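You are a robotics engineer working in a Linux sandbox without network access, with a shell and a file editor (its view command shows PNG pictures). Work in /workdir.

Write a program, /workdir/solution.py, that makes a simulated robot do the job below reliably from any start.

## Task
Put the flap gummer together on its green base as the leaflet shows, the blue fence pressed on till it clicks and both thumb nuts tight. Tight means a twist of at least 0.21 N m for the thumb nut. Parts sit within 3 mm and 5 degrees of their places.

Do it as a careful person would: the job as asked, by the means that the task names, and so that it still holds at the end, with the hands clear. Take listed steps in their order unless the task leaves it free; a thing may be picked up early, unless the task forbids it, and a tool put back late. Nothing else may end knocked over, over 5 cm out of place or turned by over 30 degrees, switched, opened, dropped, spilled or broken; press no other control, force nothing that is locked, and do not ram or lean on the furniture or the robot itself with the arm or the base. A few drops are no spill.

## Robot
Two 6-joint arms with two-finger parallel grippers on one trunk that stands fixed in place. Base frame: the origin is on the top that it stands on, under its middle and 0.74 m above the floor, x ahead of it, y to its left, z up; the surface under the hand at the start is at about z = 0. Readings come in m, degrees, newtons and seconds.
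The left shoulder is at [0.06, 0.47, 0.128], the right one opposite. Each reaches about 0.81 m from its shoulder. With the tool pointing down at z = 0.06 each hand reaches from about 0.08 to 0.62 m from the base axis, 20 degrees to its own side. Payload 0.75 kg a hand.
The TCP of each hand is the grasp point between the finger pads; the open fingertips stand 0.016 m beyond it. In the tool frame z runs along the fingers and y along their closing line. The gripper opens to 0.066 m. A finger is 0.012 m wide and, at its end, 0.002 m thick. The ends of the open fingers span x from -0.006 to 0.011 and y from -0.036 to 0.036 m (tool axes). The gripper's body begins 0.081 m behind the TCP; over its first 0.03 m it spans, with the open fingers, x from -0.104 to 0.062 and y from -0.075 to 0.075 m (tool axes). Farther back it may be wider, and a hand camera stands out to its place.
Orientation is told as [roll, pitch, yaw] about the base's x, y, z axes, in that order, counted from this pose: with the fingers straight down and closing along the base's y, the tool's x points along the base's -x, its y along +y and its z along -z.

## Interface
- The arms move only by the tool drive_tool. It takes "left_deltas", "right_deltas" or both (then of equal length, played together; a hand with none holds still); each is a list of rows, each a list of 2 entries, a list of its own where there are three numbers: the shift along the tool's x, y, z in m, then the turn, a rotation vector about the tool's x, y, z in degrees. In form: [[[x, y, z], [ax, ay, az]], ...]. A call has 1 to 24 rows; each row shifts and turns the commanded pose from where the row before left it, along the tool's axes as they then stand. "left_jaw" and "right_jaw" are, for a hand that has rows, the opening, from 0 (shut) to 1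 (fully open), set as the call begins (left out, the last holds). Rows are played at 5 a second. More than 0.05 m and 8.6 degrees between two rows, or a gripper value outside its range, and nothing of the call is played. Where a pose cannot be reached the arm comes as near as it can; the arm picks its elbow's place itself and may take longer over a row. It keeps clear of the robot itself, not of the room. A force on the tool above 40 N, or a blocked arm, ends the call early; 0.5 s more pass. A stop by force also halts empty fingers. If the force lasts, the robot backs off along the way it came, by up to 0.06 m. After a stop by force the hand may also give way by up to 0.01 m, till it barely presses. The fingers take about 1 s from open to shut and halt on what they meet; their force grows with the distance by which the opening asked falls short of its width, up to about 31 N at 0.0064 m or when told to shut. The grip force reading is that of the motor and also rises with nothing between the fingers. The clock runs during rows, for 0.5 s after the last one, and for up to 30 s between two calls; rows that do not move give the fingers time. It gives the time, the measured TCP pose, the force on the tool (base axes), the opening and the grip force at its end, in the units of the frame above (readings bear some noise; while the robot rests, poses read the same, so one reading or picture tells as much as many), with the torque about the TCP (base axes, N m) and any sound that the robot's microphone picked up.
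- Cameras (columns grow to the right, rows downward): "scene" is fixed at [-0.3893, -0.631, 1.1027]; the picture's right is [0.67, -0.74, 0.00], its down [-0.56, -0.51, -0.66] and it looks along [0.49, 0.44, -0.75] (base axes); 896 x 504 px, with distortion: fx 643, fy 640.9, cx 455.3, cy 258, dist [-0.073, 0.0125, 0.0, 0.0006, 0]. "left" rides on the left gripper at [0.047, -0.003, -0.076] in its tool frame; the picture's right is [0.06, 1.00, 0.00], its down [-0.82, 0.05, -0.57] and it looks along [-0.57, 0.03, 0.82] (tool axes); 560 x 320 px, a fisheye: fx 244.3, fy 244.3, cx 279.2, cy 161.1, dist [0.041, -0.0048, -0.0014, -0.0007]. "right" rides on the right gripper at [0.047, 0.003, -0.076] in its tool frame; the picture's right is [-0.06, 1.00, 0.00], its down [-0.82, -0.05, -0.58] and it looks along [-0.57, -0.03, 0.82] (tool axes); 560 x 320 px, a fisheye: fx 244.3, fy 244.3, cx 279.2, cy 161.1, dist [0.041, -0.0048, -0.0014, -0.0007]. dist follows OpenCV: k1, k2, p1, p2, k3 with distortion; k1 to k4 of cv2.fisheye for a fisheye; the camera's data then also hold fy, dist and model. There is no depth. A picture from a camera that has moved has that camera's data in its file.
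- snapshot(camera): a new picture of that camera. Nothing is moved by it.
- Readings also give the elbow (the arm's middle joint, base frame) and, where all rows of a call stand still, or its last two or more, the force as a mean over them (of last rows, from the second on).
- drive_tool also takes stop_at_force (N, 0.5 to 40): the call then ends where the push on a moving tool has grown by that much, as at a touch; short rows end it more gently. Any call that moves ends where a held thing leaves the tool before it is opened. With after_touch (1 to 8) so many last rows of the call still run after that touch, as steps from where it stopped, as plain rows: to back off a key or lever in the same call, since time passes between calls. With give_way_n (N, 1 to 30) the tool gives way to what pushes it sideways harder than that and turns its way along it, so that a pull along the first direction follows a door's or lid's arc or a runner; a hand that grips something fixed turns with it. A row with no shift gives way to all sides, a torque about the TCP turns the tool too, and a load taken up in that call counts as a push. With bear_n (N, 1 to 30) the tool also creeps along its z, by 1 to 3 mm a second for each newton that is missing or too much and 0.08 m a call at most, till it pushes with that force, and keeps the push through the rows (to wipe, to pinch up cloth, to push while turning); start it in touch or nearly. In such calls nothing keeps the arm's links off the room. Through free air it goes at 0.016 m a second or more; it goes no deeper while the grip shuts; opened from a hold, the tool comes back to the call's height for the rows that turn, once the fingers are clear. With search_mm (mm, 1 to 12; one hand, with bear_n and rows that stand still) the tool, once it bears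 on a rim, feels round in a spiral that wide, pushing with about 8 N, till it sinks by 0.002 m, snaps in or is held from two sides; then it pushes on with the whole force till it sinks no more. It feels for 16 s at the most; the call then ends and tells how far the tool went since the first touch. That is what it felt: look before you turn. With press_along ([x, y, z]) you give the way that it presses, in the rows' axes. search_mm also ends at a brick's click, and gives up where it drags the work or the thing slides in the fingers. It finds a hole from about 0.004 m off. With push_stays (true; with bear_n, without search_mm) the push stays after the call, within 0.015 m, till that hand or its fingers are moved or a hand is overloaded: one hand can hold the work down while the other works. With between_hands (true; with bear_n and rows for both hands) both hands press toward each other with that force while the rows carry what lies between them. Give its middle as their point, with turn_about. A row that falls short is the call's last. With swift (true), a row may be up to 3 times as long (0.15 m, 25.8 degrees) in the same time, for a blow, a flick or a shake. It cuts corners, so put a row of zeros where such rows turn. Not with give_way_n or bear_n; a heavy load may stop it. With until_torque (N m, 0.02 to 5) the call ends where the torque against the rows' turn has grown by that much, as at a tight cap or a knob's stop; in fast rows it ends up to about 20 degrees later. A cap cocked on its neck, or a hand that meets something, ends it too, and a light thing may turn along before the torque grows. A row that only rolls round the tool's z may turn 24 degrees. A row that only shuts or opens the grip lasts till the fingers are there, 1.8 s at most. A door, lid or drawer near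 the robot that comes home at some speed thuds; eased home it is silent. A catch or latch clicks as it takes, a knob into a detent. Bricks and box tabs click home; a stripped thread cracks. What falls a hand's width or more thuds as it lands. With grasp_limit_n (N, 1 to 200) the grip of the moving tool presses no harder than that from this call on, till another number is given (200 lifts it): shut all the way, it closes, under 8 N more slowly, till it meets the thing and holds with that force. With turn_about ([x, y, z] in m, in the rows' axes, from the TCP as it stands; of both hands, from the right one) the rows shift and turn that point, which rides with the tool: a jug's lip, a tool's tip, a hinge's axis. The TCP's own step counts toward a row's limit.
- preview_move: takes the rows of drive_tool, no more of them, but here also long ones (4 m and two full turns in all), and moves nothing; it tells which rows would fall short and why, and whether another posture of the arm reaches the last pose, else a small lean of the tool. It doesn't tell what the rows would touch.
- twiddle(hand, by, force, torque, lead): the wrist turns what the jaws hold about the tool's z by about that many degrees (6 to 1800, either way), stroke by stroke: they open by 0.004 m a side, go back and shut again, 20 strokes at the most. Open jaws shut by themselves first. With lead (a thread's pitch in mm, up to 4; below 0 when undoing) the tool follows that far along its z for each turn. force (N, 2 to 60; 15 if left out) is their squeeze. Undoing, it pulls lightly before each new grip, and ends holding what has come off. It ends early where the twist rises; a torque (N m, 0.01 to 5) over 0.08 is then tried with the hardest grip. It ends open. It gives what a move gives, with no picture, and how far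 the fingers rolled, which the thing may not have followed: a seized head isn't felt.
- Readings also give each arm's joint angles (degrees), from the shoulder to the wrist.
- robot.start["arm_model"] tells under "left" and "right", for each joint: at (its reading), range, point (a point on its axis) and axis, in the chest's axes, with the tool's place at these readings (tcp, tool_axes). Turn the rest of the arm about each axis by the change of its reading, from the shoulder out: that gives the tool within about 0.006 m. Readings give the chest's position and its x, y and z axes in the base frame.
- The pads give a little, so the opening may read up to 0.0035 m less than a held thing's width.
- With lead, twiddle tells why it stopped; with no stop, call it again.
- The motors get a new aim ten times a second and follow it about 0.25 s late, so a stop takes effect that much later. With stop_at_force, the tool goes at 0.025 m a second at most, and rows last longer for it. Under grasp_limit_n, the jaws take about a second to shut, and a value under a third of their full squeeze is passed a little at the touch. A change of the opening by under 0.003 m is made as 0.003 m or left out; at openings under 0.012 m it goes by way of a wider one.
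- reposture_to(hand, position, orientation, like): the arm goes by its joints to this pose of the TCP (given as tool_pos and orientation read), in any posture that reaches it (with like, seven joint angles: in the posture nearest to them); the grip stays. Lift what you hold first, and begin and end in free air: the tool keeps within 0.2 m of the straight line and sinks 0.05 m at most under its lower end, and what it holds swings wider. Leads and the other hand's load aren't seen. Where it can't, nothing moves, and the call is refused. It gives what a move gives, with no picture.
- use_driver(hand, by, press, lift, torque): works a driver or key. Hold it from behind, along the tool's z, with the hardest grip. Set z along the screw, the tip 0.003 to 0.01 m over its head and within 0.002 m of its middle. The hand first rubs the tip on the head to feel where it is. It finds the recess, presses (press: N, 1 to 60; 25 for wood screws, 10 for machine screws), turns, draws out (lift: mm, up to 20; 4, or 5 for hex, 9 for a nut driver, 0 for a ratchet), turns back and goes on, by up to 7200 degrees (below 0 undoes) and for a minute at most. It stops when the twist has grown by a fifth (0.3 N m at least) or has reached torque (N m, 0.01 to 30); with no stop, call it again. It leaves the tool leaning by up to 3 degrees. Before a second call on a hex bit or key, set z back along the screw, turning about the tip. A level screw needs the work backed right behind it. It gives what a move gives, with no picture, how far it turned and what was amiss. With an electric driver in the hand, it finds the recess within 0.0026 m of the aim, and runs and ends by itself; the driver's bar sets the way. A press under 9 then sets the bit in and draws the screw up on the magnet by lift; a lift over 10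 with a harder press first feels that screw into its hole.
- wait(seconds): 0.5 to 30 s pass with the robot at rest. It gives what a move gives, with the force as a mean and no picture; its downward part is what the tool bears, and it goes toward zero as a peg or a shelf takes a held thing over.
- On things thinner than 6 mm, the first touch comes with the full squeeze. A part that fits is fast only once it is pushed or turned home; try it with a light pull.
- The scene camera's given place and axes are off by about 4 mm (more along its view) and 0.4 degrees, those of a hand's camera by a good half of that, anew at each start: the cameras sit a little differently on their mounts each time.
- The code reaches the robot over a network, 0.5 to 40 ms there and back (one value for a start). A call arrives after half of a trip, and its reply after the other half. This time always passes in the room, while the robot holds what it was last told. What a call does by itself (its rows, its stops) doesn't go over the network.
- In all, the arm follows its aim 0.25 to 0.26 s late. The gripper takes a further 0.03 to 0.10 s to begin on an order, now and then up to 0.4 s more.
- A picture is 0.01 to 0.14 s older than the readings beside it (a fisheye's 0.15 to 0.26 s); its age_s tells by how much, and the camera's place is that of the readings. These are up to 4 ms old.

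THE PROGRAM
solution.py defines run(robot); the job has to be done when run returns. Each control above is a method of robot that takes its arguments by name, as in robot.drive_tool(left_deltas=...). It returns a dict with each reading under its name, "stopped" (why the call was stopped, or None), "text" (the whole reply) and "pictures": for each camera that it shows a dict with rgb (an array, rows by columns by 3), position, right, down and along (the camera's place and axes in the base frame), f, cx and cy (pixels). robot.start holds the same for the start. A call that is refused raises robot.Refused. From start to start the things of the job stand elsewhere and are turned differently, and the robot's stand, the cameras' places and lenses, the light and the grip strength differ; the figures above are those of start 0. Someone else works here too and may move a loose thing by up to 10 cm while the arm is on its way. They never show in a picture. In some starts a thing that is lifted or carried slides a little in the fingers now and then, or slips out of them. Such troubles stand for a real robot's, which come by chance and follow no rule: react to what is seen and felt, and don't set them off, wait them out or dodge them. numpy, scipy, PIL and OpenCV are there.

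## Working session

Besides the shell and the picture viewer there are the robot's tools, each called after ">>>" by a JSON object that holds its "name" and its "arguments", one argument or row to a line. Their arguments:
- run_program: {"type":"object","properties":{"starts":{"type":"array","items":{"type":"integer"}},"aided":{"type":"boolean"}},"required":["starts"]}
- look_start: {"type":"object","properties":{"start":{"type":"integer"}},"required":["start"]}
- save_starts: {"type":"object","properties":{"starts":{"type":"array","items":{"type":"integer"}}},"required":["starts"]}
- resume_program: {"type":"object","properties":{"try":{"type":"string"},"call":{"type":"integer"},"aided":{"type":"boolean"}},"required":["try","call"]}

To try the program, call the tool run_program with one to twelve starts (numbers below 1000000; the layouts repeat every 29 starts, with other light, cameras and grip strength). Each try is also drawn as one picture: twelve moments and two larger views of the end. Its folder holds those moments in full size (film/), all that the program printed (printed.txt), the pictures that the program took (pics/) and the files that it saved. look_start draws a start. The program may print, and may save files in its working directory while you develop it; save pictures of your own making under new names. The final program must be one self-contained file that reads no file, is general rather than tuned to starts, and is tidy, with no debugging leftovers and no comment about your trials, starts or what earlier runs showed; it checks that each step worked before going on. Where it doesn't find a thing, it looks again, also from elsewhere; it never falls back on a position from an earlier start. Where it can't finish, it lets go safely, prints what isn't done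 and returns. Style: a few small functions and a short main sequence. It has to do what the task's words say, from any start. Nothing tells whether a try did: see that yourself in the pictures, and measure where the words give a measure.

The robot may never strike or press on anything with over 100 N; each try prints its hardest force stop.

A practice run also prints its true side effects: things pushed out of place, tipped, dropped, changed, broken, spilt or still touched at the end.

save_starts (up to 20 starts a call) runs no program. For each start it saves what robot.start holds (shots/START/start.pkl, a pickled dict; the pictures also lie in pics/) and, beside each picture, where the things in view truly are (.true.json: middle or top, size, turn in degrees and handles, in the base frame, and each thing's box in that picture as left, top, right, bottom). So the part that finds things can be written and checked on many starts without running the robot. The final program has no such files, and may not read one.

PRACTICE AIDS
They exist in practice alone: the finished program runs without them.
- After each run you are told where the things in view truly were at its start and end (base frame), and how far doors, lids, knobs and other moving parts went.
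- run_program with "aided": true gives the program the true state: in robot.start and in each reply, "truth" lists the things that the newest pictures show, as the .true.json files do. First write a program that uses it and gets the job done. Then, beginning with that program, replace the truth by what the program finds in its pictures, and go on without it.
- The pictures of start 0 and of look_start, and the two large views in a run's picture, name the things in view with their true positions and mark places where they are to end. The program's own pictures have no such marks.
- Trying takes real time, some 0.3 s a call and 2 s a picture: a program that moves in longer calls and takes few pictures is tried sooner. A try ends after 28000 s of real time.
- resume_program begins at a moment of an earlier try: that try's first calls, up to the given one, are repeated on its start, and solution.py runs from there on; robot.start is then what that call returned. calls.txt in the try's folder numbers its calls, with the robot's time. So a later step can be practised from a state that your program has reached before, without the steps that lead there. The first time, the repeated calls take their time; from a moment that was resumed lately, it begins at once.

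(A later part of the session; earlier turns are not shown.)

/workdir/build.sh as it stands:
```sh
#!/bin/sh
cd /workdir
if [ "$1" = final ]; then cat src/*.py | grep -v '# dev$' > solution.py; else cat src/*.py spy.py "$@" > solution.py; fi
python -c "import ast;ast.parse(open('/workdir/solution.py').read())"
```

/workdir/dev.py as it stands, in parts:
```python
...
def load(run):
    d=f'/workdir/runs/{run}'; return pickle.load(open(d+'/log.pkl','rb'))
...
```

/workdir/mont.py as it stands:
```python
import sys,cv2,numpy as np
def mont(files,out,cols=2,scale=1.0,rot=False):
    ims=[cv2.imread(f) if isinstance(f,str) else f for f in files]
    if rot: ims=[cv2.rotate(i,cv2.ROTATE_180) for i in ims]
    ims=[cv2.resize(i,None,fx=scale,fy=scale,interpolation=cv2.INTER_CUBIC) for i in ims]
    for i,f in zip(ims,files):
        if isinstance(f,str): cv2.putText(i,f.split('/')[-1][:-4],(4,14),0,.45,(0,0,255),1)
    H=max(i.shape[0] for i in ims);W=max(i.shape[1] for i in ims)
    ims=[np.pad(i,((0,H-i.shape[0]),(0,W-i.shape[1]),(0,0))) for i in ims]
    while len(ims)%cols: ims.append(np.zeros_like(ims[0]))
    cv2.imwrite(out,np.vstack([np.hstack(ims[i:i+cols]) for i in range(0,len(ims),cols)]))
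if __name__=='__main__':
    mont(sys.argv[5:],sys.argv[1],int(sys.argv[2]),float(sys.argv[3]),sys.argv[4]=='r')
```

```bash
cd /workdir && cat src/h_handling.py
```

```text
# ---------------------------------------------------------------- handling

def holds(arm):
    return arm.part is not None and -5 * MM < arm.width - arm.span < 3 * MM


def pinched(held, grip):
    """The pose in the hand nearest to held that the fingers allow: they centre a part and turn it square to them."""
    return step(vector(held @ grip) * [1, 0, 1, 0, 1, 0]) @ inv(grip)


def follow(bench, arm, part, planned, fitter):
    """Look at a lying part and bring its pose up to date. A poor fit will do if it only bears out the last one."""
    kind, view, around = part.kind, arm.look(), bench.bodies(part.middle, part)
    for slide in (3, 8):
        fit = fitter(view, kind, part.pose, around, slide, slide, 0.7 + 2 * kind.rolls)
        say('   follow %.2f %.2f %d' % (fit.share, fit.colour, fit.count), inv(part.pose) @ fit.pose)  # dev
        if fit.share > (0.35 if alike(part.pose, fit.pose, 3, 4) else 0.55) and fit.colour > 0.2 and fit.count > 40:
            part.pose = level(kind, fit.pose)
            if alike(planned, part.pose, 16, 10):
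                return
            raise Trouble(f'the {kind.name} has been moved')
    bench.forget(part)
    raise Trouble(f'the {kind.name} is not where it was')


def clear_rise(bench, arm):
    """How far to lift the hand so that it is free, with its part off any post."""
    if arm.part and clearance(apply(arm.tool @ arm.held, arm.part.shape.dots)[None], 0, [Thing(POSTS, bench.base)])[0] < 0:
        return max(POSTS.high[2] + 0.015 - (arm.tool @ arm.held)[2, 3] + arm.part.kind.rise, LIFT)
    return LIFT


def pick(bench, move):
    arm, part, kind = move.arm, move.part, move.part.kind
    planned, turn, arm.grip, arm.span = part.pose, kind.turns[move.turn], kind.grips[move.grip], kind.widths[move.grip]
    bench.travel(arm, arm.inverse(raised(part.pose @ turn @ arm.grip, LIFT)), jaw=opening(arm.span))
    follow(bench, arm, part, planned, fit_either_way)
    for height in (24 * MM, 5 * MM):
        arm.glide(raised(part.pose @ turn @ arm.grip, height), pace=7 * MM, hold=1)
        follow(bench, arm, part, planned, fit_part)
    grasp = part.pose @ turn @ arm.grip
    upright = inv(grasp) @ flat(*grasp[:3, 3])
    arm.trim(grasp @ upright, upright, 1.2 * MM)
    for _ in range(3):
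        if abs(arm.tool[2, 3] - grasp[2, 3]) > 1.2 * MM:
            arm.dip(arm.tool[2, 3] - grasp[2, 3], learn=True)
    say('   grasp miss', inv(arm.tool) @ grasp)  # dev
    arm.play(hold=2, jaw=0)
    arm.part, arm.held = part, pinched(inv(arm.tool) @ part.pose @ turn, arm.grip)
    say('   width %.1f' % (arm.width / MM), arm.held @ arm.grip)  # dev
    if not holds(arm):
        raise arm.setback(f'the fingers missed the {kind.name}')
    arm.glide(raised(arm.tool, clear_rise(bench, arm)), pace=12 * MM, learn=False, hold=1)
    check_hold(bench, arm, arm.look(), 1.5)


def check_hold(bench, arm, view, doubt=0.6):
    """See how the part sits in the fingers; it may have slid."""
    if not holds(arm):
        raise Trouble(f'the {arm.part.kind.name} has slipped out')
    held = pinched(arm.held, arm.grip)
    body, around = [(arm.part.shape, arm.tool @ held)], bench.bodies(arm.tool[:3, 3])
    fit = fit_pose(view, body, seen_from(held, spread([doubt, 0.3, doubt], [0.3, doubt, 0.3])), around, coarse=False)
    say('   held %.2f %d' % (fit.share, fit.count), inv(arm.tool) @ fit.pose @ arm.grip)  # dev
    if fit.share < 0.75:
        wide = fit_pose(view, body, seen_from(held, spread([4, 0.4, 4], [0.4, 6, 0.4])), around)
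        if wide.share > max(fit.share + 0.2, 0.55) and wide.count > 1.3 * fit.count:
            say('   held WIDE %.2f %d' % (wide.share, wide.count), inv(arm.tool) @ wide.pose @ arm.grip)  # dev
            fit = wide
    arm.held = inv(arm.tool) @ fit.pose


def withdraw(arm, opening, rise):
    """Open the fingers and draw them straight up."""
    start = arm.tool
    arm.play(hold=2, jaw=opening)
    say('   opened', inv(start) @ arm.tool, arm.reply[arm.side + '_grasp_force'])  # dev
    arm.glide(raised(start, 0.02), pace=5 * MM, learn=False)
    arm.glide(raised(start, rise), pace=15 * MM, learn=False, hold=1)


def release(arm, rise):
    """Ease off, let go and draw back."""
    arm.steer([arm.q])
    part, arm.part = arm.part, None
    part.pose = level(part.kind, arm.tool @ arm.held)
    withdraw(arm, arm.span + (6 if part.kind.rolls else 9) * MM, rise)


def height(arm, goal):
    """How high the held part is over a goal."""
    return (inv(goal) @ arm.tool @ arm.held)[2, 3]


def lower(arm, goal, force):
    """Take the held part straight down toward a goal, till it bears on something."""
    aim = height(arm, goal)
    while arm.push < force and aim > -10 * MM:
        aim = max(aim - 12 * MM, min(aim - 2.5 * MM, -1 * MM))
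        arm.glide(raised(goal @ inv(arm.held), aim), pace=4.5 * MM, learn=False)
        say('   lowered %.0f' % (aim / MM), inv(goal) @ arm.tool @ arm.held, brief(arm.reply, arm.side))  # dev


def put_down(bench, arm, goal):
    bench.travel(arm, arm.inverse(raised(goal @ inv(arm.held), LIFT)))
    check_hold(bench, arm, arm.look())
    arm.glide(raised(goal @ inv(arm.held), 10 * MM))
    lower(arm, raised(goal, 1.5 * MM), 5)
    release(arm, LIFT)


def view_of_base(bench, arm, view, base, around):
    fit = fit_base(bench, view, base, seen_from(inv(arm.tool) @ base, spread(2, 0.25)), around)
    say('   base %.2f %d' % (fit.share, fit.count), inv(base) @ fit.pose)  # dev
    return fit


def line_up(bench, arm, entry, base):
    """Bring the held part just over the pose entry on the base; gives the base's pose as seen from there."""
    above = 5 * MM
    for _ in range(5):
        view = arm.look()
        check_hold(bench, arm, view)
        fit = view_of_base(bench, arm, view, base, [(arm.part.shape, arm.tool @ arm.held)])
        if fit.share < 0.45:
            raise arm.setback('the base does not show as it should')
        base = fit.pose
        miss = vector(inv(base @ entry) @ arm.tool @ arm.held)
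        say('  over entry', step(miss))  # dev
        if 1.5 * MM < miss[2] < 9 * MM and norm(miss[:2]) < 4 * MM and norm(miss[3:5]) < 1.6 * DEG:
            break
        above += 3 * MM * (miss[2] < 1.5 * MM)
        arm.glide(raised(base @ entry @ inv(arm.held), max(above, 0.15 * miss[2])), pace=6 * MM, hold=1)
    arm.trim(base @ entry, arm.held, 0.9 * MM)
    return base


def slide_home(arm, goal):
    """Slide the held part down its guides, feeling for the way where it catches. Gives whether it got there."""
    felt = 0
    for catches in range(7):
        lower(arm, goal, 7)
        if height(arm, goal) < (1.3, 2.0, 3.0)[min(felt, 2)] * MM:
            return True
        felt += height(arm, goal) < 4 * MM
        if catches % 3 < 2:
            arm.bear(6, 4, search_mm=3 + catches % 3)
        else:
            aside = flat(yaw=2.4 * catches)[:3, 0] * 1.5 * MM
            arm.glide(pose(aside) @ raised(goal @ inv(arm.held), height(arm, goal) + 4 * MM), learn=False)
            arm.dip(7 * MM)
        say('  caught', catches, inv(goal) @ arm.tool @ arm.held, brief(arm.reply, arm.side))  # dev
    return False


def click_home(arm, goal):
    """Push the fence down its pins till it clicks; where the board tips outward under it, push back. Gives whether it did."""
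    arm.sounds.clear()
    for depth in np.arange(0, 17, 2.5) * MM:
        _, aside, above = (inv(goal) @ arm.tool @ arm.held)[:3, 3]
        if arm.heard('snap') or arm.push > (16 if above < 3.5 * MM else 6) or abs(aside) > 4 * MM:
            break
        arm.glide(goal @ flat(0, -0.7 * MM - max(aside, 0), -depth) @ inv(arm.held), pace=0.03, learn=False, hold=1)
        say('   pushed %.0f' % (depth / MM), inv(goal) @ arm.tool @ arm.held, brief(arm.reply, arm.side))  # dev
    arm.steer([arm.q], hold=1)
    return arm.heard('snap')


def engage(bench, arm, seat, place):
    """Set the held part on its guides and slide it down them."""
    base, entry = bench.base, raised(place, seat.entry)
    for _ in range(3):
        base = line_up(bench, arm, entry, base)
        arm.dip(height(arm, base @ entry) + min(6 * MM, seat.entry - seat.stop))
        say('  dipped', inv(base @ entry) @ arm.tool @ arm.held, brief(arm.reply, arm.side))  # dev
        if (click_home if seat.kind is FENCE else slide_home)(arm, base @ place @ seat.aim):
            return
        arm.glide(raised(base @ entry @ inv(arm.held), 20 * MM), pace=5 * MM, learn=False, hold=1)
    raise arm.setback(f'the {seat.kind.name} does not go onto its guides')


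def inspect(bench, arm, part, seat):
    """Look at a part that was let go on its seat, and bring its pose up to date. Gives whether it sits right."""
    view, place = arm.look(), raised(seat.pose, seat.stop * (seat.kind is NUT))
    base = view_of_base(bench, arm, view, bench.base, [(part.shape, bench.base @ place)])
    fit = fit_part(view, part.kind, base.pose @ place, bench.built(base.pose), 2, 2, 2)
    miss = vector(inv(base.pose @ place) @ fit.pose)
    say('  check base %.2f part %.2f %.2f %d' % (base.share, fit.share, fit.colour, fit.count), step(miss))  # dev
    if fit.share > 0.5:
        part.pose = bench.base @ inv(base.pose) @ fit.pose
    if base.share > 0.7:
        arm.note(view, base)
        bench.base = calibrate(bench.arms, bench.base)
    return fit.share * fit.colour > 0.27 and norm(miss[:2]) < 2.4 * MM and miss[2] < 4.5 * MM and abs(miss[4]) < 4 * DEG


def insert(bench, move):
    arm, seat = move.arm, move.seat
    bench.travel(arm, arm.inverse(raised(move.goal @ inv(arm.held), seat.hover)))
    engage(bench, arm, seat, inv(bench.base) @ move.goal)
    release(arm, seat.hover)
    for _ in range(3):
        if inspect(bench, arm, move.part, seat):
            move.part.seat = seat
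            return
        arm.glide(raised(arm.tool, 0.02), hold=1, jaw=0.066)
    raise Trouble(f'the {seat.kind.name} does not sit right')


def fill(bench, seat):
    """Carry the next part on the way to filling a seat. Gives whether it is filled."""
    for kind, near in [*bench.lost.items(), (seat.kind, bench.base[:3, 3])]:
        if missing(bench, kind) and (kind in bench.lost or not bench.loose(kind)):
            bench.lost.pop(kind, None)
            search(bench, kind, near)
    move = next_move(bench, seat)
    if move.part is None:
        bench.forget(bench.loose(seat.kind)[0])
        raise Trouble(f'no hand can take the {seat.kind.name}')
    say(f'MOVE {move.part.kind.name} {move.arm.side} score {move.score:.1f} {"seat" if move.seat else "relay"} grip', move.part.kind.grips[move.grip] @ DOWN, 'from', move.part.pose, 'to', move.goal)  # dev
    pick(bench, move)
    if move.seat:
        insert(bench, move)
    else:
        put_down(bench, move.arm, move.goal)
    return bench.filled(seat)


# ---------------------------------------------------------------- thumb nuts

STROKE = 140 * DEG
ROUND_NUT = NUT.widths[0] + 12 * MM


def take_nut(bench, arm, seat, rise, heights=(0,)):
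    """Bring the open fingers round a nut on its stud, by way of some heights, and shut them. Gives how high it stands."""
    for above in heights:
        view = arm.look()
        base = view_of_base(bench, arm, view, bench.base, []).pose
        fit = fit_pose(view, [(NUT.shape, base @ raised(seat.pose, rise))], spread([0.6, 0.6, 3], 0.3), bench.built(base, seat))
        rise = (inv(base @ seat.pose) @ fit.pose)[2, 3]
        aim = raised(flat(*fit.pose[:3, 3], heading(arm.tool @ DOWN)), above + 0.5 * MM) @ NUT.grips[0]
        say('   nut %.2f' % fit.share, inv(base @ seat.pose) @ fit.pose, 'aim', inv(arm.tool) @ aim)  # dev
        if fit.share < 0.4:
            raise Trouble('the thumb nut does not show on its stud')
        if norm(aim[:3, 3] - arm.tool[:3, 3]) > 1.6 * MM:
            arm.glide(aim, pace=6 * MM, hold=1)
    arm.play(hold=1, jaw=0)
    if abs(arm.width - NUT.widths[0]) > 5 * MM:
        raise Trouble('the fingers missed the thumb nut')
    return rise


def pull_up(arm, idle):
    """Turn the nut on in small steps while it takes more twist, which counts beyond the wrist's friction idle.

    Gives whether it resists, and whether it is tight. Fingers that slip on it creep round it, and can do no more.
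    """
    start, twists, most = arm.tool[:2, 3], [0], 0
    for steps in range(12):
        arm.roll(arm.command[5] + 4 * DEG, 5)
        twists.append(arm.twist - idle)
        most, slipping = max(most, np.mean(twists[-2:])), norm(arm.tool[:2, 3] - start) > 3 * MM
        if most > 0.33 or slipping or (steps > 3 and most < 0.1):
            break
    say('  twists', np.round(twists[1:], 2), 'idle %.2f' % idle, 'w', arm.width, 'slip' * bool(slipping), arm.reply[arm.side + '_grasp_force'])  # dev
    return most > 0.1, most > (0.25 if slipping else 0.33)


def run_down(bench, arm, seat, rise):
    """Spin a nut down its thread, stroke by stroke, till it bears."""
    for _ in range(12):
        snug = arm.roll(STROKE, 13, until_torque=0.12)
        say('  stroke', (arm.read[5] / DEG).round(), arm.twist, arm.width, bool(snug))  # dev
        if snug or arm.width < NUT.widths[0] - 3 * MM:
            break
        arm.play(hold=1, jaw=ROUND_NUT)
        arm.roll(-STROKE, 23)
        rise = take_nut(bench, arm, seat, rise)


def tighten(bench, seat):
    """Take hold of a nut on its stud and pull it up, or first run it down. Gives whether it is tight."""
    tools = bench.base @ seat.pose @ NUT.turns @ NUT.grips[0]
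    arm = max(bench.arms, key=lambda arm: ease(arm, tools, LIFT, ROUND_NUT, bench.room.things).max())
    bench.travel(arm, np.r_[arm.inverse(raised(tools[0], 0.05))[:5], -STROKE - 20 * DEG], jaw=ROUND_NUT)
    say(f'MOVE tighten nut {arm.side} score 0 turn')  # dev
    idle = []
    for angle in np.linspace(-STROKE - 15 * DEG, -STROKE, 4):
        arm.roll(angle, 6)
        idle.append(arm.twist)
    rise = take_nut(bench, arm, seat, seat.stop / 2, (0.018, 0, 0))
    snug, tight = pull_up(arm, np.mean(idle))
    if not snug:
        run_down(bench, arm, seat, rise)
    withdraw(arm, ROUND_NUT, LIFT)
    if tight and rise > 3.5 * MM:
        raise Trouble('the thumb nut is stuck short of the tie bar')
    return tight


# ---------------------------------------------------------------- the job

def recover(bench):
    """After some trouble: raise the hands, and lay down what is still held."""
    for arm in bench.arms:
        if arm.part and not holds(arm):
            arm.part.pose = arm.tool @ arm.held
            bench.forget(arm.part)
            arm.part = None
        if not arm.part:
            arm.play(hold=2, jaw=max(arm.width + 8 * MM, 0.03))
        if arm.tool[2, 3] < 0.19:
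            try:
                arm.glide(raised(arm.tool, clear_rise(bench, arm)), learn=False)
            except Trouble:
                arm.dip(-0.03)
        if arm.part:
            things = bench.obstacles()
            spots, scores = free_spots(bench, arm.part.kind, things, True)
            scores = scores + ease(arm, spots @ inv(arm.held), LIFT, opening(arm.span), things)
            put_down(bench, arm, spots[scores.argmax()])


def insist(bench, work, seat):
    """Repeat some work on a seat till it is done, recovering from each trouble."""
    checkpoint(bench, seat, work)  # dev
    troubles, calm = 0, True
    for _ in range(14):
        try:
            if not calm:
                recover(bench)
            calm = True
            if work(bench, seat):
                return
        except Trouble as trouble:
            print(trouble)
            troubles, calm = troubles + 1, False
            if troubles == 6:
                break
    raise Trouble(f'giving up on the {seat.kind.name}')


def stand_back(bench):
    """Leave the hands empty and clear of the work."""
    for _ in range(3):
        try:
            recover(bench)
            for arm in bench.arms:
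                bench.park(arm)
            return
        except Trouble as trouble:
            print(trouble)


def run(robot):
    bench = Bench(robot)
    steps = [*((fill, seat) for seat in LEAFLET), *((tighten, seat) for seat in LEAFLET if seat.kind is NUT)]
    try:
        find_base(bench)
        survey(bench)
        say('base', bench.base)  # dev
        for arm in bench.arms: say('offsets', (arm.offsets / DEG).round(1))  # dev
        for part in bench.parts: say(part.kind.name, part.pose)  # dev
        while steps:
            insist(bench, *steps[0])
            steps.pop(0)
    except Trouble as trouble:
        print(f'{trouble}; not done:', ', '.join(f'{work.__name__} {seat.kind.name}' for work, seat in steps))
    stand_back(bench)
```

```bash
cd /workdir && cat spy.py && cat t6.py && cat simplan.py && cat resume.py && cat ed.py
```

```text
# ---- development only: logs every call
import pickle as _pickle, time as _time, traceback as _tb, io as _io, zlib as _zlib, base64 as _b64
np.set_printoptions(suppress=True, linewidth=200)
SPY = None
STATE = None
CHECK = {}
def say(*items):
    out = []
    for it in items:
        if isinstance(it, np.ndarray) and it.shape == (4, 4):
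            v = vector(it); out.append('[%.1f %.1f %.1f | %.1f %.1f %.1f]' % (*(v[:3] / MM), *(v[3:] / DEG)))
        else: out.append(str(it))
    print('%4d' % (len(SPY.log) + SPY.first if SPY else 0), *out)
def brief(r, side):
    extra = {k: v for k, v in r.items() if v is not None and not k.startswith(('chest', 'left', 'right')) and k not in ('text', 't', 'truth', 'pictures')}
    return 'F %s %s' % (r[side + '_contact_force'], extra or '')
STEPS = [*((fill, seat) for seat in LEAFLET), *((tighten, seat) for seat in LEAFLET if seat.kind is NUT)]
def checkpoint(bench, seat, work):
    if SPY is None: return
    r = bench.room
    CHECK[STEPS.index((work, seat))] = dict(call=len(SPY.log) + SPY.first, base=bench.base, lost={k.name: v for k, v in bench.lost.items()},
        parts=[(p.kind.name, p.pose, LEAFLET.index(p.seat) if p.seat else None) for p in bench.parts],
        arms=[{k: getattr(a, k).copy() if hasattr(getattr(a, k), 'copy') else getattr(a, k) for k in ('offsets', 'sightings', 'command', 'adrift', 'learned', 'mount', 'read', 'width')} for a in bench.arms],
        bare=np.packbits(r.bare), known=np.packbits(r.known), corner=r.corner, sheets=[t.pose for t in r.things[len(r.robot) + 1::2]])
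def restore(robot, st, start):
    robot.start = dict(start, **{k: v for k, v in robot.start.items() if k not in ('pictures', 'arm_model')})
    now = robot.start; robot.start = start
    b = Bench(robot); robot.start = now; r = b.room
    b.base, b.headroom = st['base'], 0.035
    KN = {k.name: k for k in KINDS}
    for name, T, seat in st['parts']:
        b.parts.append(Part(KN[name], T)); b.parts[-1].seat = None if seat is None else LEAFLET[seat]
    for a, d in zip(b.arms, st['arms']):
        a.take(now); a.__dict__.update(d)
    n = r.bare.size
    r.bare = np.unpackbits(st['bare'])[:n].reshape(r.bare.shape) > 0; r.known = np.unpackbits(st['known'])[:n].reshape(r.bare.shape) > 0
    r.corner = st['corner']; r.erase([])
    walls = Shape(box(0, 1000, -3000, 1000, -1000, 2000, 'table'), box(-3000, 1000, 0, 1000, -1000, 2000, 'table'))
    r.things = [*r.robot, Thing(walls, flat(*r.corner)), *(Thing(shape, T @ tilted(lean=-26) @ S) for T in st['sheets'] for shape, S in STAND)]
    return b
class Spy:
    def __init__(s, robot):
        s.robot, s.start, s.Refused, s.log, s.first = robot, robot.start, robot.Refused, [], 0
    def __getattr__(s, name):
        def call(**kw):
            try:
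                r = getattr(s.robot, name)(**kw)
            except s.Refused as e:
                s.log.append((name, kw, 'refused: %s' % e)); print('REFUSED', name, e); raise
            s.log.append((name, kw, r))
            if r.get('stopped') or any('sound' in k or 'heard' in k for k in r): say('!!', name, brief(r, kw.get('hand') or ('left' if 'left_deltas' in kw else 'right')))
            return r
        return call
FITS = []
_fit_pose = fit_pose
def fit_pose(view, bodies, doubt, around=(), coarse=True):
    fit = _fit_pose(view, bodies, doubt, around, coarse)
    if SPY is not None and view.fisheye:
        import sys
        names = {id(k.shape): k.name for k in (*KINDS, BASE)}
        pack = lambda bs: [(names.get(id(s)), T) for s, T in bs]
        f = sys._getframe(1); who = [f.f_code.co_name, f.f_back.f_code.co_name]
        FITS.append(dict(n=getattr(view, 'n', 0), who=who, camera=view.pose, tool=view.hiding[0][1] if view.hiding else None, bodies=pack(bodies), around=pack(around), doubt=doubt, coarse=coarse, pose=fit.pose, share=fit.share, count=fit.count))
    return fit
_look = Arm.look
def _look2(self):
    v = _look(self); v.n = len(SPY.log) if SPY else 0
    return v
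Arm.look = _look2
_run = run
def run(robot):
    global SPY
    SPY = Spy(robot); start = robot.start
    try:
        if STATE:
            st, start, first, last = _pickle.loads(_zlib.decompress(_b64.b64decode(STATE))); SPY.first = st['call']
            resumed(restore(SPY, st, start), first, last)
        else:
            _run(SPY)
    except Exception:
        print(_tb.format_exc())
    finally:
        print(' ' * 1500 + 'cpu', round(_time.process_time()), 'calls', len(SPY.log))
        _pickle.dump((start, SPY.log), open('log.pkl', 'wb')); _pickle.dump(CHECK, open('check.pkl', 'wb')); _pickle.dump(FITS, open('fits.pkl', 'wb'))
def resumed(bench, first, last):
    for work, seat in STEPS[first:last]:
        insist(bench, work, seat)
    stand_back(bench)
from simplan import *
for s in map(int,sys.argv[1:]):
    b=truth_bench(s); fixed=[t for t in b.obstacles() if not isinstance(t,Part) or t.kind is REST]; out=[]
    for p in b.parts:
        if p.kind is REST: continue
        sc=[(picking(a,p.kind,p.pose[None],fixed)+p.kind.merit).max() for a in b.arms]
        if max(sc)<-9: out.append(f'{p.kind.name} {(p.middle/MM).round()} {heading(p.pose)/DEG:.0f}: {np.round(sc)}')
    print(s,'; '.join(out),flush=True)
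from dev import *
ALL=pickle.load(open('alltruth.pkl','rb'))
FOUND=pickle.load(open('found.pkl','rb'))
def truth_bench(s):
    b=Bench(Fake(start(s))); 
    g=spot(b.scene,BASE,np.array([.3,0]),.4)
    b.base=flat(*g[0][1][:2,3]) if g else flat(.26,.1)
    if s in FOUND:
        base,arms=calibrated(s); b.base=base
        for l in survey_log(s): b.room.chart(replay(arms[l['h']],l))
    for t in ALL[s]:
        k=KN[t['name']]; T=true_pose(t)
        if not k.rolls: T[2,3]=0
        b.parts.append(Part(k,T))
    if s in FOUND:
        for name,T in FOUND[s]:
            k=KN[name]
            if k.rolls or name=='feed board':
                b.parts=[p for p in b.parts if p.kind is not k]
            if missing(b,k) and not claimed(b,k,T): b.parts.append(Part(k,T))
    b.headroom=.035; b.room.erase([Thing(BASE.shape,b.base),*b.parts])
    return b
survey_log=survey
def describe(m):
    k=m.part.kind; G=k.turns[m.turn]@k.grips[m.grip]; lean=np.arccos(-G[2,2])/DEG
    return f"{k.name[-5:] if not k.rolls else k.name[:3]}/{m.arm.side[0]}{'' if m.seat else '*'}" + (f"({m.score:.0f},{lean:.0f}°,w{k.widths[m.grip]*1e3:.0f})" if m.score<-8 or lean>15 else '')
if __name__=='__main__':
  for s in map(int,sys.argv[1:]):
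    t0=time.time(); b=truth_bench(s); out=[]
    for seat in LEAFLET:
        if not b.loose(seat.kind):
            p=Part(seat.kind,np.eye(4)); p.seat=seat; b.parts.append(p); out.append('?'); continue
        for k in range(8):
            m=next_move(b,seat)
            if not m.part:
                p=b.loose(seat.kind)[0]; out.append(f'FAIL[{seat.kind.name} {(p.middle*1e3).round()} {heading(p.pose)/DEG:.0f}]'); p.seat=seat; break
            out.append(describe(m))
            if m.seat: m.part.seat=seat; break
            m.part.pose=m.goal
        else: out.append('LOOP'); b.loose(seat.kind)[0].seat=seat
    print(s,f'{time.time()-t0:.0f}s',' '.join(out),flush=True)
"""resume.py RUN FIRST [LAST] [extra.py]: builds a solution.py that goes on from a checkpoint"""
import sys,pickle,glob,zlib,base64,os
d=f'/workdir/runs/{sys.argv[1]}'; first=int(sys.argv[2]); last=int(sys.argv[3]) if len(sys.argv)>3 else 99
st=pickle.load(open(d+'/check.pkl','rb'))[first]; start=pickle.load(open(d+'/log.pkl','rb'))[0]
for p in start['pictures'].values(): p['rgb']=p['rgb']//8*8
open('/workdir/state.py','w').write('STATE = %r\n'%base64.b64encode(zlib.compress(pickle.dumps((st,start,first,last)))))
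os.system('/workdir/build.sh state.py '+' '.join(sys.argv[4:]))
print('try',os.path.basename(d),'call',st['call'],os.path.getsize('/workdir/solution.py'))
def sub(f,a,b):
    f='/workdir/src/'+[x for x in __import__('os').listdir('/workdir/src') if x.startswith(f)][0] if len(f)==1 else f
    s=open(f).read(); assert s.count(a)==1,(f,a,s.count(a)); open(f,'w').write(s.replace(a,b))
```

>>> {"name": "look_start", "arguments": {
  "start": 3
}}

```text
t: 0.0
left_tool_pos: [0.3079, 0.2842, 0.3284]
left_orientation: [0.6, 0.9, -0.1]
left_contact_force: [-0.6, 0.7, -0.4]
left_wrist_torque: [-0.01, 0.02, 0.0]
left_width: 0.066
left_grasp_force: 0.0
left_joint angles: [36.8, -5.7, 0.0, 77.1, 0.1, 109.7, 36.7]
left_elbow: [0.0829, 0.4521, 0.4319]
right_tool_pos: [0.3005, -0.4702, 0.3243]
right_orientation: [-0.1, 0.9, 0.3]
right_contact_force: [-0.4, 0.7, 0.4]
right_wrist_torque: [-0.01, 0.02, 0.0]
right_width: 0.066
right_grasp_force: 0.1
right_joint angles: [0.0, -19.0, 0.0, 91.0, -0.1, 109.0, -0.3]
right_elbow: [0.0181, -0.47, 0.4309]
chest position: [-0.0001, 0.0001, 0.1281]
chest axes: [[1.0, 0.0, 0.0], [0.0, 1.0, 0.0], [0.0, 0.0, 1.0]]
pictures: runs/028_start3/pics/000_scene.png, runs/028_start3/pics/000_right.png, runs/028_start3/pics/000_left.png
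```

>>> {"name": "look_start", "arguments": {
  "start": 10
}}

```text
t: 0.0
left_tool_pos: [0.3, 0.2922, 0.346]
left_orientation: [0.7, 0.8, -0.2]
left_contact_force: [0.2, -0.4, -0.6]
left_wrist_torque: [-0.03, -0.03, 0.0]
left_width: 0.066
left_grasp_force: 0.0
left_joint angles: [36.5, -6.6, 0.0, 74.5, 0.0, 113.2, 36.3]
left_elbow: [0.0798, 0.455, 0.4331]
right_tool_pos: [0.3003, -0.4687, 0.3239]
right_orientation: [-0.1, 1.0, 0.1]
right_contact_force: [0.3, 0.0, -0.4]
right_wrist_torque: [-0.03, -0.01, 0.06]
right_width: 0.066
right_grasp_force: 0.0
right_joint angles: [0.3, -19.0, 0.0, 91.1, -0.1, 109.0, 0.2]
right_elbow: [0.018, -0.4697, 0.4307]
chest position: [-0.0001, 0.0, 0.1283]
chest axes: [[1.0, 0.0, 0.0], [0.0, 1.0, 0.0], [0.0, 0.0, 1.0]]
pictures: runs/029_start10/pics/000_scene.png, runs/029_start10/pics/000_right.png, runs/029_start10/pics/000_left.png
```

View /workdir/runs/028_start3/pics/000_scene.png

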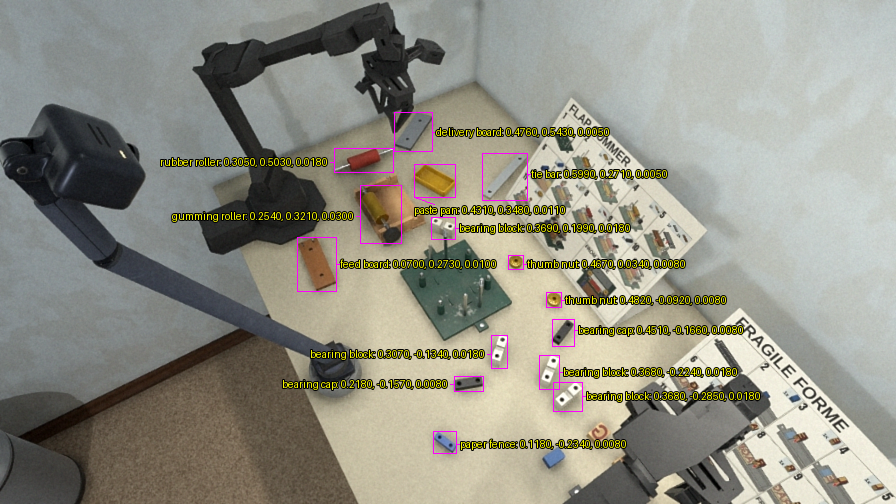

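View /workdir/runs/029_start10/pics/000_scene.png

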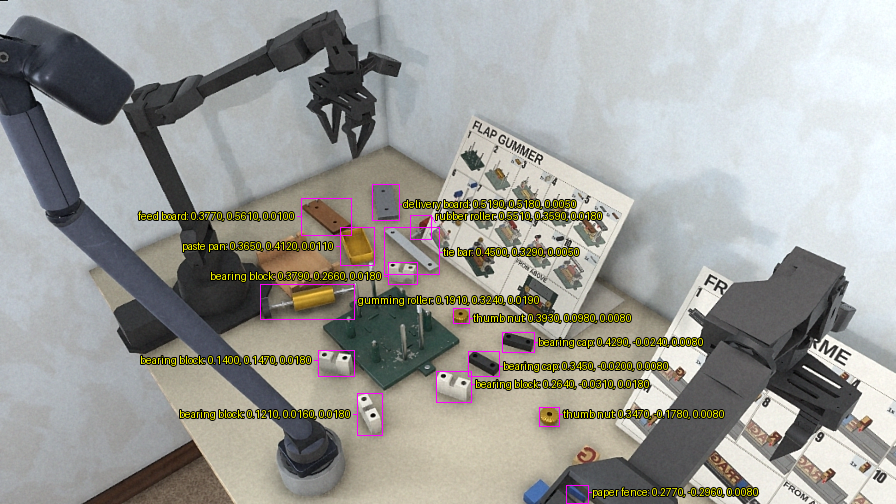

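```bash
cd /workdir && timeout 500 python t6.py $(seq 0 28)
```

```text
0 
1 
2 paper fence [236.  72.   0.] 94: [-inf -inf]
3 feed board [ 70. 273.   0.] -94: [-inf -inf]
4 
5 
6 
7 
8 
9 paste pan [ 59. 133.   0.] 101: [-16. -inf]
10 
11 
12 
13 
14 paste pan [123. 103.   0.] 105: [-13. -16.]
15 
16 feed board [297. 510.   0.] 173: [-10. -inf]; tie bar [582. 244.   0.] -5: [-12. -inf]
17 paste pan [112. 141.   0.] 101: [-13. -inf]; delivery board [635. 309.   0.] -173: [-19. -inf]
18 thumb nut [ -19. -187.    0.] 138: [-inf -14.]
19 rubber roller [359.  51.  32.] 10: [-10. -11.]
20 bearing block [   9. -193.    0.] 17: [-inf -10.]
21 
22 
23 
24 
25 
26 
27 
28 
```

```bash
cd /workdir && ls runs | tr '\n' ' '; echo; cat why.py; cat dev.py; for r in runs/*_start10; do echo $r; ls $r; done; python - <<'E'
import json
d=json.load(open('/workdir/shots/10/pics/000_scene.true.json')) if __import__('os').path.exists('/workdir/shots/10/pics/000_scene.true.json') else None
print(json.dumps(d)[:3000])
E
```

```text
002_start1 004_start2 005_start0 006_start27 007_start0 007_start27 008_start0 008_start1 008_start12 008_start13 008_start15 008_start18 008_start19 008_start20 008_start22 008_start24 008_start25 008_start6 009_start0 010_start1 010_start6 011_start0 012_start1 012_start6 013_start4 014_start4 015_start4 016_start0 016_start1 016_start12 016_start19 016_start22 016_start6 017_start1 017_start12 017_start22 017_start6 018_start22 019_start22 020_start11 020_start13 020_start14 020_start2 020_start5 020_start7 020_start8 020_start9 021_start0 022_start11 023_start10 023_start15 023_start16 023_start17 023_start18 023_start3 024_start15 025_start20 025_start21 025_start23 025_start24 025_start25 025_start26 026_start3 027_start3 028_start3 029_start10 
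"""why.py RUN step: why planning is hard"""
import sys,pickle
exec(open('/workdir/solution.py').read())
class R: Refused=Exception
def load(run,k):
    start,log=pickle.load(open(f'/workdir/runs/{run}/log.pkl','rb')); st=pickle.load(open(f'/workdir/runs/{run}/check.pkl','rb'))[k]
    r=R(); r.start=[x[2] for x in log[:st['call']] if x[0]=='drive_tool'][-1]
    return restore(r,st,start),start
def chart(b,name='v/a.png'):
    im=np.dstack([b.room.bare*120+60]*3).astype(np.uint8)
    for t,c in [(t,(0,0,255)) for t in b.room.things]+[(Thing(BASE.shape,b.base),(0,200,0))]+[(p,(255,150,0)) for p in b.lying()]:
        m=clearance((b.room.cells+0.015*UP)[:,:,None],0,[t])<0.004
        im[m]=(im[m]*.4+np.array(c)*.6)
    im=cv2.resize(im.transpose(1,0,2)[::-1,::-1],None,fx=3,fy=3,interpolation=cv2.INTER_NEAREST); cv2.imwrite(name,im)
if __name__=='__main__':
    b,start=load(sys.argv[1],int(sys.argv[2])); seat=STEPS[int(sys.argv[2])][1]
    print('corner',b.room.corner,'sheets',[(t.pose[:2,3].round(3),round(heading(t.pose)/DEG)) for t in b.room.things[len(b.room.robot)+1:]])
    for part in b.loose(seat.kind):
        say(part.kind.name,part.pose)
        things=b.obstacles(part)
        for arm in b.arms:
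            f=lambda th:(picking(arm,part.kind,part.pose[None],th)+part.kind.merit).max()
            print(arm.side,(arm.offsets/DEG).round(1),'all %.1f none %.1f'%(f(things),f(things[:1])))
            if np.isfinite(f(things[:1])):
              for i,t in enumerate(things[1:]):
                s=f([things[0],t])
                if s<f(things[:1])-1: print('   blocked by',i,getattr(getattr(t,'kind',None),'name',None),t.pose[:3,3].round(3),'%.1f'%s)
    chart(b)
"""development helpers"""
import sys,pickle,cv2,numpy as np,glob,json,time
sys.path.insert(0,'/workdir')
from mont import mont
np.set_printoptions(precision=3,suppress=True,linewidth=170)
G={'say':lambda *a:0,'brief':lambda *a:0,'checkpoint':lambda *a:0}
for f in sorted(glob.glob('/workdir/src/[a-y]_*.py')):
    exec(compile(open(f).read(),f,'exec'),G)
globals().update({k:v for k,v in G.items() if not k.startswith('__')})
def draw(v,items,k=3,crop=None,around=(),im=None,rot=True):
    im=cv2.resize((200*v.image[...,::-1].clip(0,1.35)**.7).astype(np.uint8),None,fx=k,fy=k,interpolation=cv2.INTER_CUBIC)
    uv=Edges(v,items,around,gap=2,most=3000).pixels if items else []
    for p in (np.array(uv)+.5)*k-.5: cv2.circle(im,tuple((p*16).round().astype(int)),12 if k>1.5 else 6,(0,0,255),-1,cv2.LINE_AA,4)
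    if crop is not None and len(uv):
        lo=(np.maximum(uv.min(0)-crop,0)*k).astype(int); hi=((uv.max(0)+crop)*k).astype(int); im=im[lo[1]:hi[1],lo[0]:hi[0]]
    return cv2.rotate(im,cv2.ROTATE_180) if rot else im
def tool(r,h):
    T=np.eye(4);T[:3,:3]=Rotation.from_euler('xyz',r[h+'_orientation'],degrees=True).as_matrix();T[:3,3]=r[h+'_tool_pos'];return T@DOWN
def campose(p):
    u,_,v=np.linalg.svd(np.array([p['right'],p['down'],p['along']]).T); T=np.eye(4); T[:3,:3]=u@v; T[:3,3]=p['position']; return T
SV=[0,1,6,12,18,19,20,24,25,13,15,22]
def survey(s): return [l for l in pickle.load(open(f'/workdir/runs/008_start{s}/log.pkl','rb')) if 'pic' in l]
def start(s): return pickle.load(open(f'/workdir/shots/{s%29}/start.pkl','rb'))
class Fake:
    def __init__(s,st): s.start=st
    def snapshot(s,camera): return {'pictures':{camera:s.pic}}
def replay(arm,l):
    arm.take(l['r']); arm.robot.pic=l['pic']; return arm.look()
KN={k.name:k for k in KINDS}
def true_pose(t):
    k=KN[t['name']]; yaw=t['yaw']*DEG+(np.pi/2 if t['size'][0]<t['size'][1] else 0)
    c=np.array(t['centre']); T=flat(*c,yaw)
    return T@pose(-(k.shape.low+k.shape.high)/2)
def truths(L):
    out={}
    for l in L:
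        for t in l['truth'] or []: out[(t['name'],round(t['centre'][0],2),round(t['centre'][1],2))]=t
    return list(out.values())
def calibrated(s):
    base,off=pickle.load(open('/workdir/cal8.pkl','rb'))[s]; rb=Fake(start(s)); arms={h:Arm(rb,h) for h in('left','right')}
    for a,o in zip(arms.values(),off): a.offsets=o[:len(a.offsets)]
    return base,arms
def load(run):
    d=f'/workdir/runs/{run}'; return pickle.load(open(d+'/log.pkl','rb'))
def shots(run,offsets=None):
    """list of (arm side, view, tool, width, call number, truth) for every snapshot of a run"""
    st,log=load(run); rb=Fake(st); arms={h:Arm(rb,h) for h in('left','right')}; out=[]
    if offsets is not None:
        for a,o in zip(arms.values(),offsets): a.offsets=o
    for n,(name,kw,r) in enumerate(log):
        if name=='snapshot' and kw['camera'] in arms:
            a=arms[kw['camera']]; rb.pic=r['pictures'][a.side]; v=a.look(); v.tool,v.side,v.width,v.n,v.truth=a.tool,a.side,a.width,n+1,r.get('truth'); out.append(v)
        elif isinstance(r,dict) and 'left_width' in r:
            for a in arms.values(): a.take(r)
    return out
def errors(parts,truth,shift=np.zeros(3)):
    out=[]; tr=[t for t in truth if t['name'] in KN]
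    for p in parts:
        c=apply(p.pose,(p.shape.low+p.shape.high)/2)
        ts=[t for t in tr if t['name']==p.kind.name]
        if not ts: out.append(f'{p.kind.name}: no truth'); continue
        t=min(ts,key=lambda t:norm(c-t['centre'])); d=(c-t['centre'])/MM
        a=((heading(p.pose)-heading(true_pose(t)))/DEG+90)%180-90
        if norm(d[:2])>10 or abs(d[2])>6 or (abs(a)>4 and p.kind is not NUT): out.append(f'{p.kind.name}: {d.round()} {a:.0f}')
    return out
def wrap(a): return (a+np.pi)%(2*np.pi)-np.pi
runs/023_start10
calls.txt
check.pkl
film
film.png
fits.pkl
log.pkl
pics
printed.txt
solution.py
runs/029_start10
pics
{"time_s": 0.0, "things": [{"name": "paste pan", "centre": [0.365, 0.412, 0.011], "size": [0.1, 0.052, 0.022], "yaw": -110.0, "tilt": 0, "foot_top_z": [0.0, 0.022], "box": [340, 227, 374, 265]}, {"name": "bearing block", "centre": [0.379, 0.266, 0.018], "size": [0.018, 0.056, 0.036], "yaw": 37.0, "tilt": 0, "foot_top_z": [0.0, 0.037], "box": [388, 262, 417, 284]}, {"name": "bearing block", "centre": [0.121, 0.016, 0.018], "size": [0.018, 0.056, 0.036], "yaw": 168.0, "tilt": 0, "foot_top_z": [0.0, 0.037], "box": [357, 393, 382, 435]}, {"name": "bearing block", "centre": [0.14, 0.147, 0.018], "size": [0.018, 0.056, 0.036], "yaw": -143.0, "tilt": 0, "foot_top_z": [0.0, 0.037], "box": [318, 350, 354, 376]}, {"name": "bearing block", "centre": [0.264, -0.031, 0.018], "size": [0.018, 0.056, 0.036], "yaw": 25.0, "tilt": 0, "foot_top_z": [0.0, 0.037], "box": [436, 371, 471, 402]}, {"name": "gumming roller", "centre": [0.191, 0.324, 0.019], "size": [0.183, 0.042, 0.042], "yaw": 159.0, "tilt": 1, "foot_top_z": [-0.004, 0.042], "box": [260, 284, 354, 319]}, {"name": "rubber roller", "centre": [0.551, 0.359, 0.018], "size": [0.166, 0.036, 0.036], "yaw":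 -174.0, "tilt": 43, "foot_top_z": [-0.007, 0.044], "box": [410, 215, 431, 239]}, {"name": "feed board", "centre": [0.377, 0.561, 0.01], "size": [0.14, 0.048, 0.02], "yaw": -90.0, "tilt": 0, "foot_top_z": [0.0, 0.02], "box": [301, 198, 351, 235]}, {"name": "delivery board", "centre": [0.519, 0.518, 0.005], "size": [0.14, 0.048, 0.01], "yaw": -120.0, "tilt": 0, "foot_top_z": [0.0, 0.01], "box": [372, 184, 399, 220]}, {"name": "bearing cap", "centre": [0.345, -0.02, 0.008], "size": [0.018, 0.056, 0.016], "yaw": 12.0, "tilt": 0, "foot_top_z": [0.0, 0.016], "box": [468, 351, 499, 376]}, {"name": "bearing cap", "centre": [0.429, -0.024, 0.008], "size": [0.018, 0.056, 0.016], "yaw": -153.0, "tilt": 0, "foot_top_z": [0.0, 0.016], "box": [502, 332, 534, 352]}, {"name": "tie bar", "centre": [0.45, 0.329, 0.005], "size": [0.176, 0.024, 0.01], "yaw": -93.0, "tilt": 0, "foot_top_z": [0.0, 0.01], "box": [384, 227, 439, 274]}, {"name": "paper fence", "centre": [0.277, -0.296, 0.008], "size": [0.014, 0.044, 0.016], "yaw": -172.0, "tilt": 0, "foot_top_z": [0.0, 0.016], "box": [566, 485, 588, 503]}, {"name": "thumb nut", "centre": [0.347, -0.178, 0.008], "size": [0.031, 0.031, 0.015], "yaw": 158.0, "tilt": 0, "foot_top_z": [0.0, 0.015], "box": [539, 407, 559, 426]}, {"name": "thumb nut", "centre": [0.393, 0.098, 0.008], "size": [0.031, 0.031, 0.015], "yaw": -56.0, "tilt": 0, "foot_top_z": [0.0, 0.015], "box": [453, 308, 469, 323]}, {"name": "letter a block", "centre": [0.333, -0.47, 0.012], "size": [0.029, 0.036, 0.023], "yaw": -88.0, "tilt": 0, "foot_top_z": [0.0, 0.023]}]}
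```

```bash
cd /workdir && ./build.sh && grep -v '^ *[0-9]* *\(   \|  \)' runs/023_start10/printed.txt | cut -c1-200 | tail -40; python why.py 023_start10 9; ls runs/023_start10/film
```

```text
 118 MOVE bearing block left score -1.7 seat grip [5.8 0.0 41.0 | -20.4 -0.0 178.8] from [139.7 143.9 0.0 | 0.0 0.0 127.4] to [260.7 74.3 12.0 | 0.0 0.0 -0.3]
 152 MOVE gumming roller left score -0.4 seat grip [8.0 0.0 12.5 | 0.0 0.0 0.0] from [200.6 318.6 18.1 | 7.0 -1.3 159.3] to [261.2 146.7 43.5 | -0.0 -0.0 -90.4]
 180 MOVE feed board left score -0.0 seat grip [-3.0 0.0 18.0 | 0.0 0.0 180.0] from [381.8 559.0 1.0 | 0.0 0.0 90.0] to [201.4 147.0 52.0 | 0.0 0.0 89.6]
 204 MOVE delivery board left score -0.0 seat grip [3.0 0.0 18.0 | 0.0 0.0 0.0] from [523.1 514.5 0.0 | 0.0 0.0 59.3] to [321.5 146.0 52.0 | 0.0 0.0 89.6]
 226 MOVE paper fence right score -4.1 relay grip [3.0 0.0 20.0 | 0.0 0.0 0.0] from [272.7 -300.8 0.0 | 0.0 0.0 98.2] to [217.2 -69.2 0.0 | 0.0 0.0 91.8]
 247 MOVE paper fence left score -0.6 seat grip [-1.9 0.0 20.7 | 9.4 0.0 179.8] from [217.5 -68.4 0.2 | 0.0 0.0 91.9] to [201.6 204.9 62.0 | 0.0 0.0 -0.4]
 269 !! drive_tool F [-1.5, 2.1, 7.8] {'heard': 'snap'}
 275 MOVE bearing block left score -0.0 seat grip [13.0 0.0 41.0 | 0.0 0.0 180.0] from [261.3 -33.7 0.4 | 0.0 0.0 114.5] to [261.6 218.3 48.5 | 0.0 0.0 -0.3]
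 306 MOVE bearing block left score -8.1 relay grip [-0.0 -6.2 32.7 | 15.7 15.7 -89.0] from [119.5 13.5 0.0 | 0.0 0.0 76.8] to [412.9 158.7 0.0 | 0.0 0.0 -16.0]
 326 MOVE bearing block left score -0.0 seat grip [19.0 0.0 41.0 | 0.0 0.0 0.0] from [413.1 157.2 3.7 | 0.0 0.0 -16.1] to [260.6 74.4 48.5 | 0.0 0.0 -0.3]
 344 !! drive_tool F [1.7, -1.8, 5.3] {'stopped': 'stopped in row 4 (left hand): it sank and bears again, or is held from two sides; the commanded pose is now the measured one', 'the left tool went si
no hand can take the rubber roller
no hand can take the rubber roller
no hand can take the rubber roller
no hand can take the rubber roller
no hand can take the rubber roller
no hand can take the rubber roller
giving up on the rubber roller; not done: fill rubber roller, fill bearing cap, fill bearing cap, fill tie bar, fill thumb nut, fill thumb nut, tighten thumb nut, tighten thumb nut
corner [0.7   0.745] sheets [(array([ 0.42, -0.46]), -2), (array([ 0.42, -0.46]), -2), (array([0.49, 0.13]), 2), (array([0.49, 0.13]), 2)]
   0 rubber roller [555.8 355.1 18.1 | 0.1 -1.1 7.0]
left [-0.5  0.2 -0.2 -0.2 -0.6  0.5 -0.1] all -inf none -0.0
   blocked by 8 None [0.49 0.13 0.  ] -inf
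right [ 0.3  0.  -0.  -2.7  1.9  1.8 -0. ] all -inf none -inf
00_0s.png
01_33s.png
02_57s.png
03_89s.png
04_117s.png
05_172s.png
06_206s.png
07_264s.png
08_334s.png
09_417s.png
10_514s.png
11_612s.png
```

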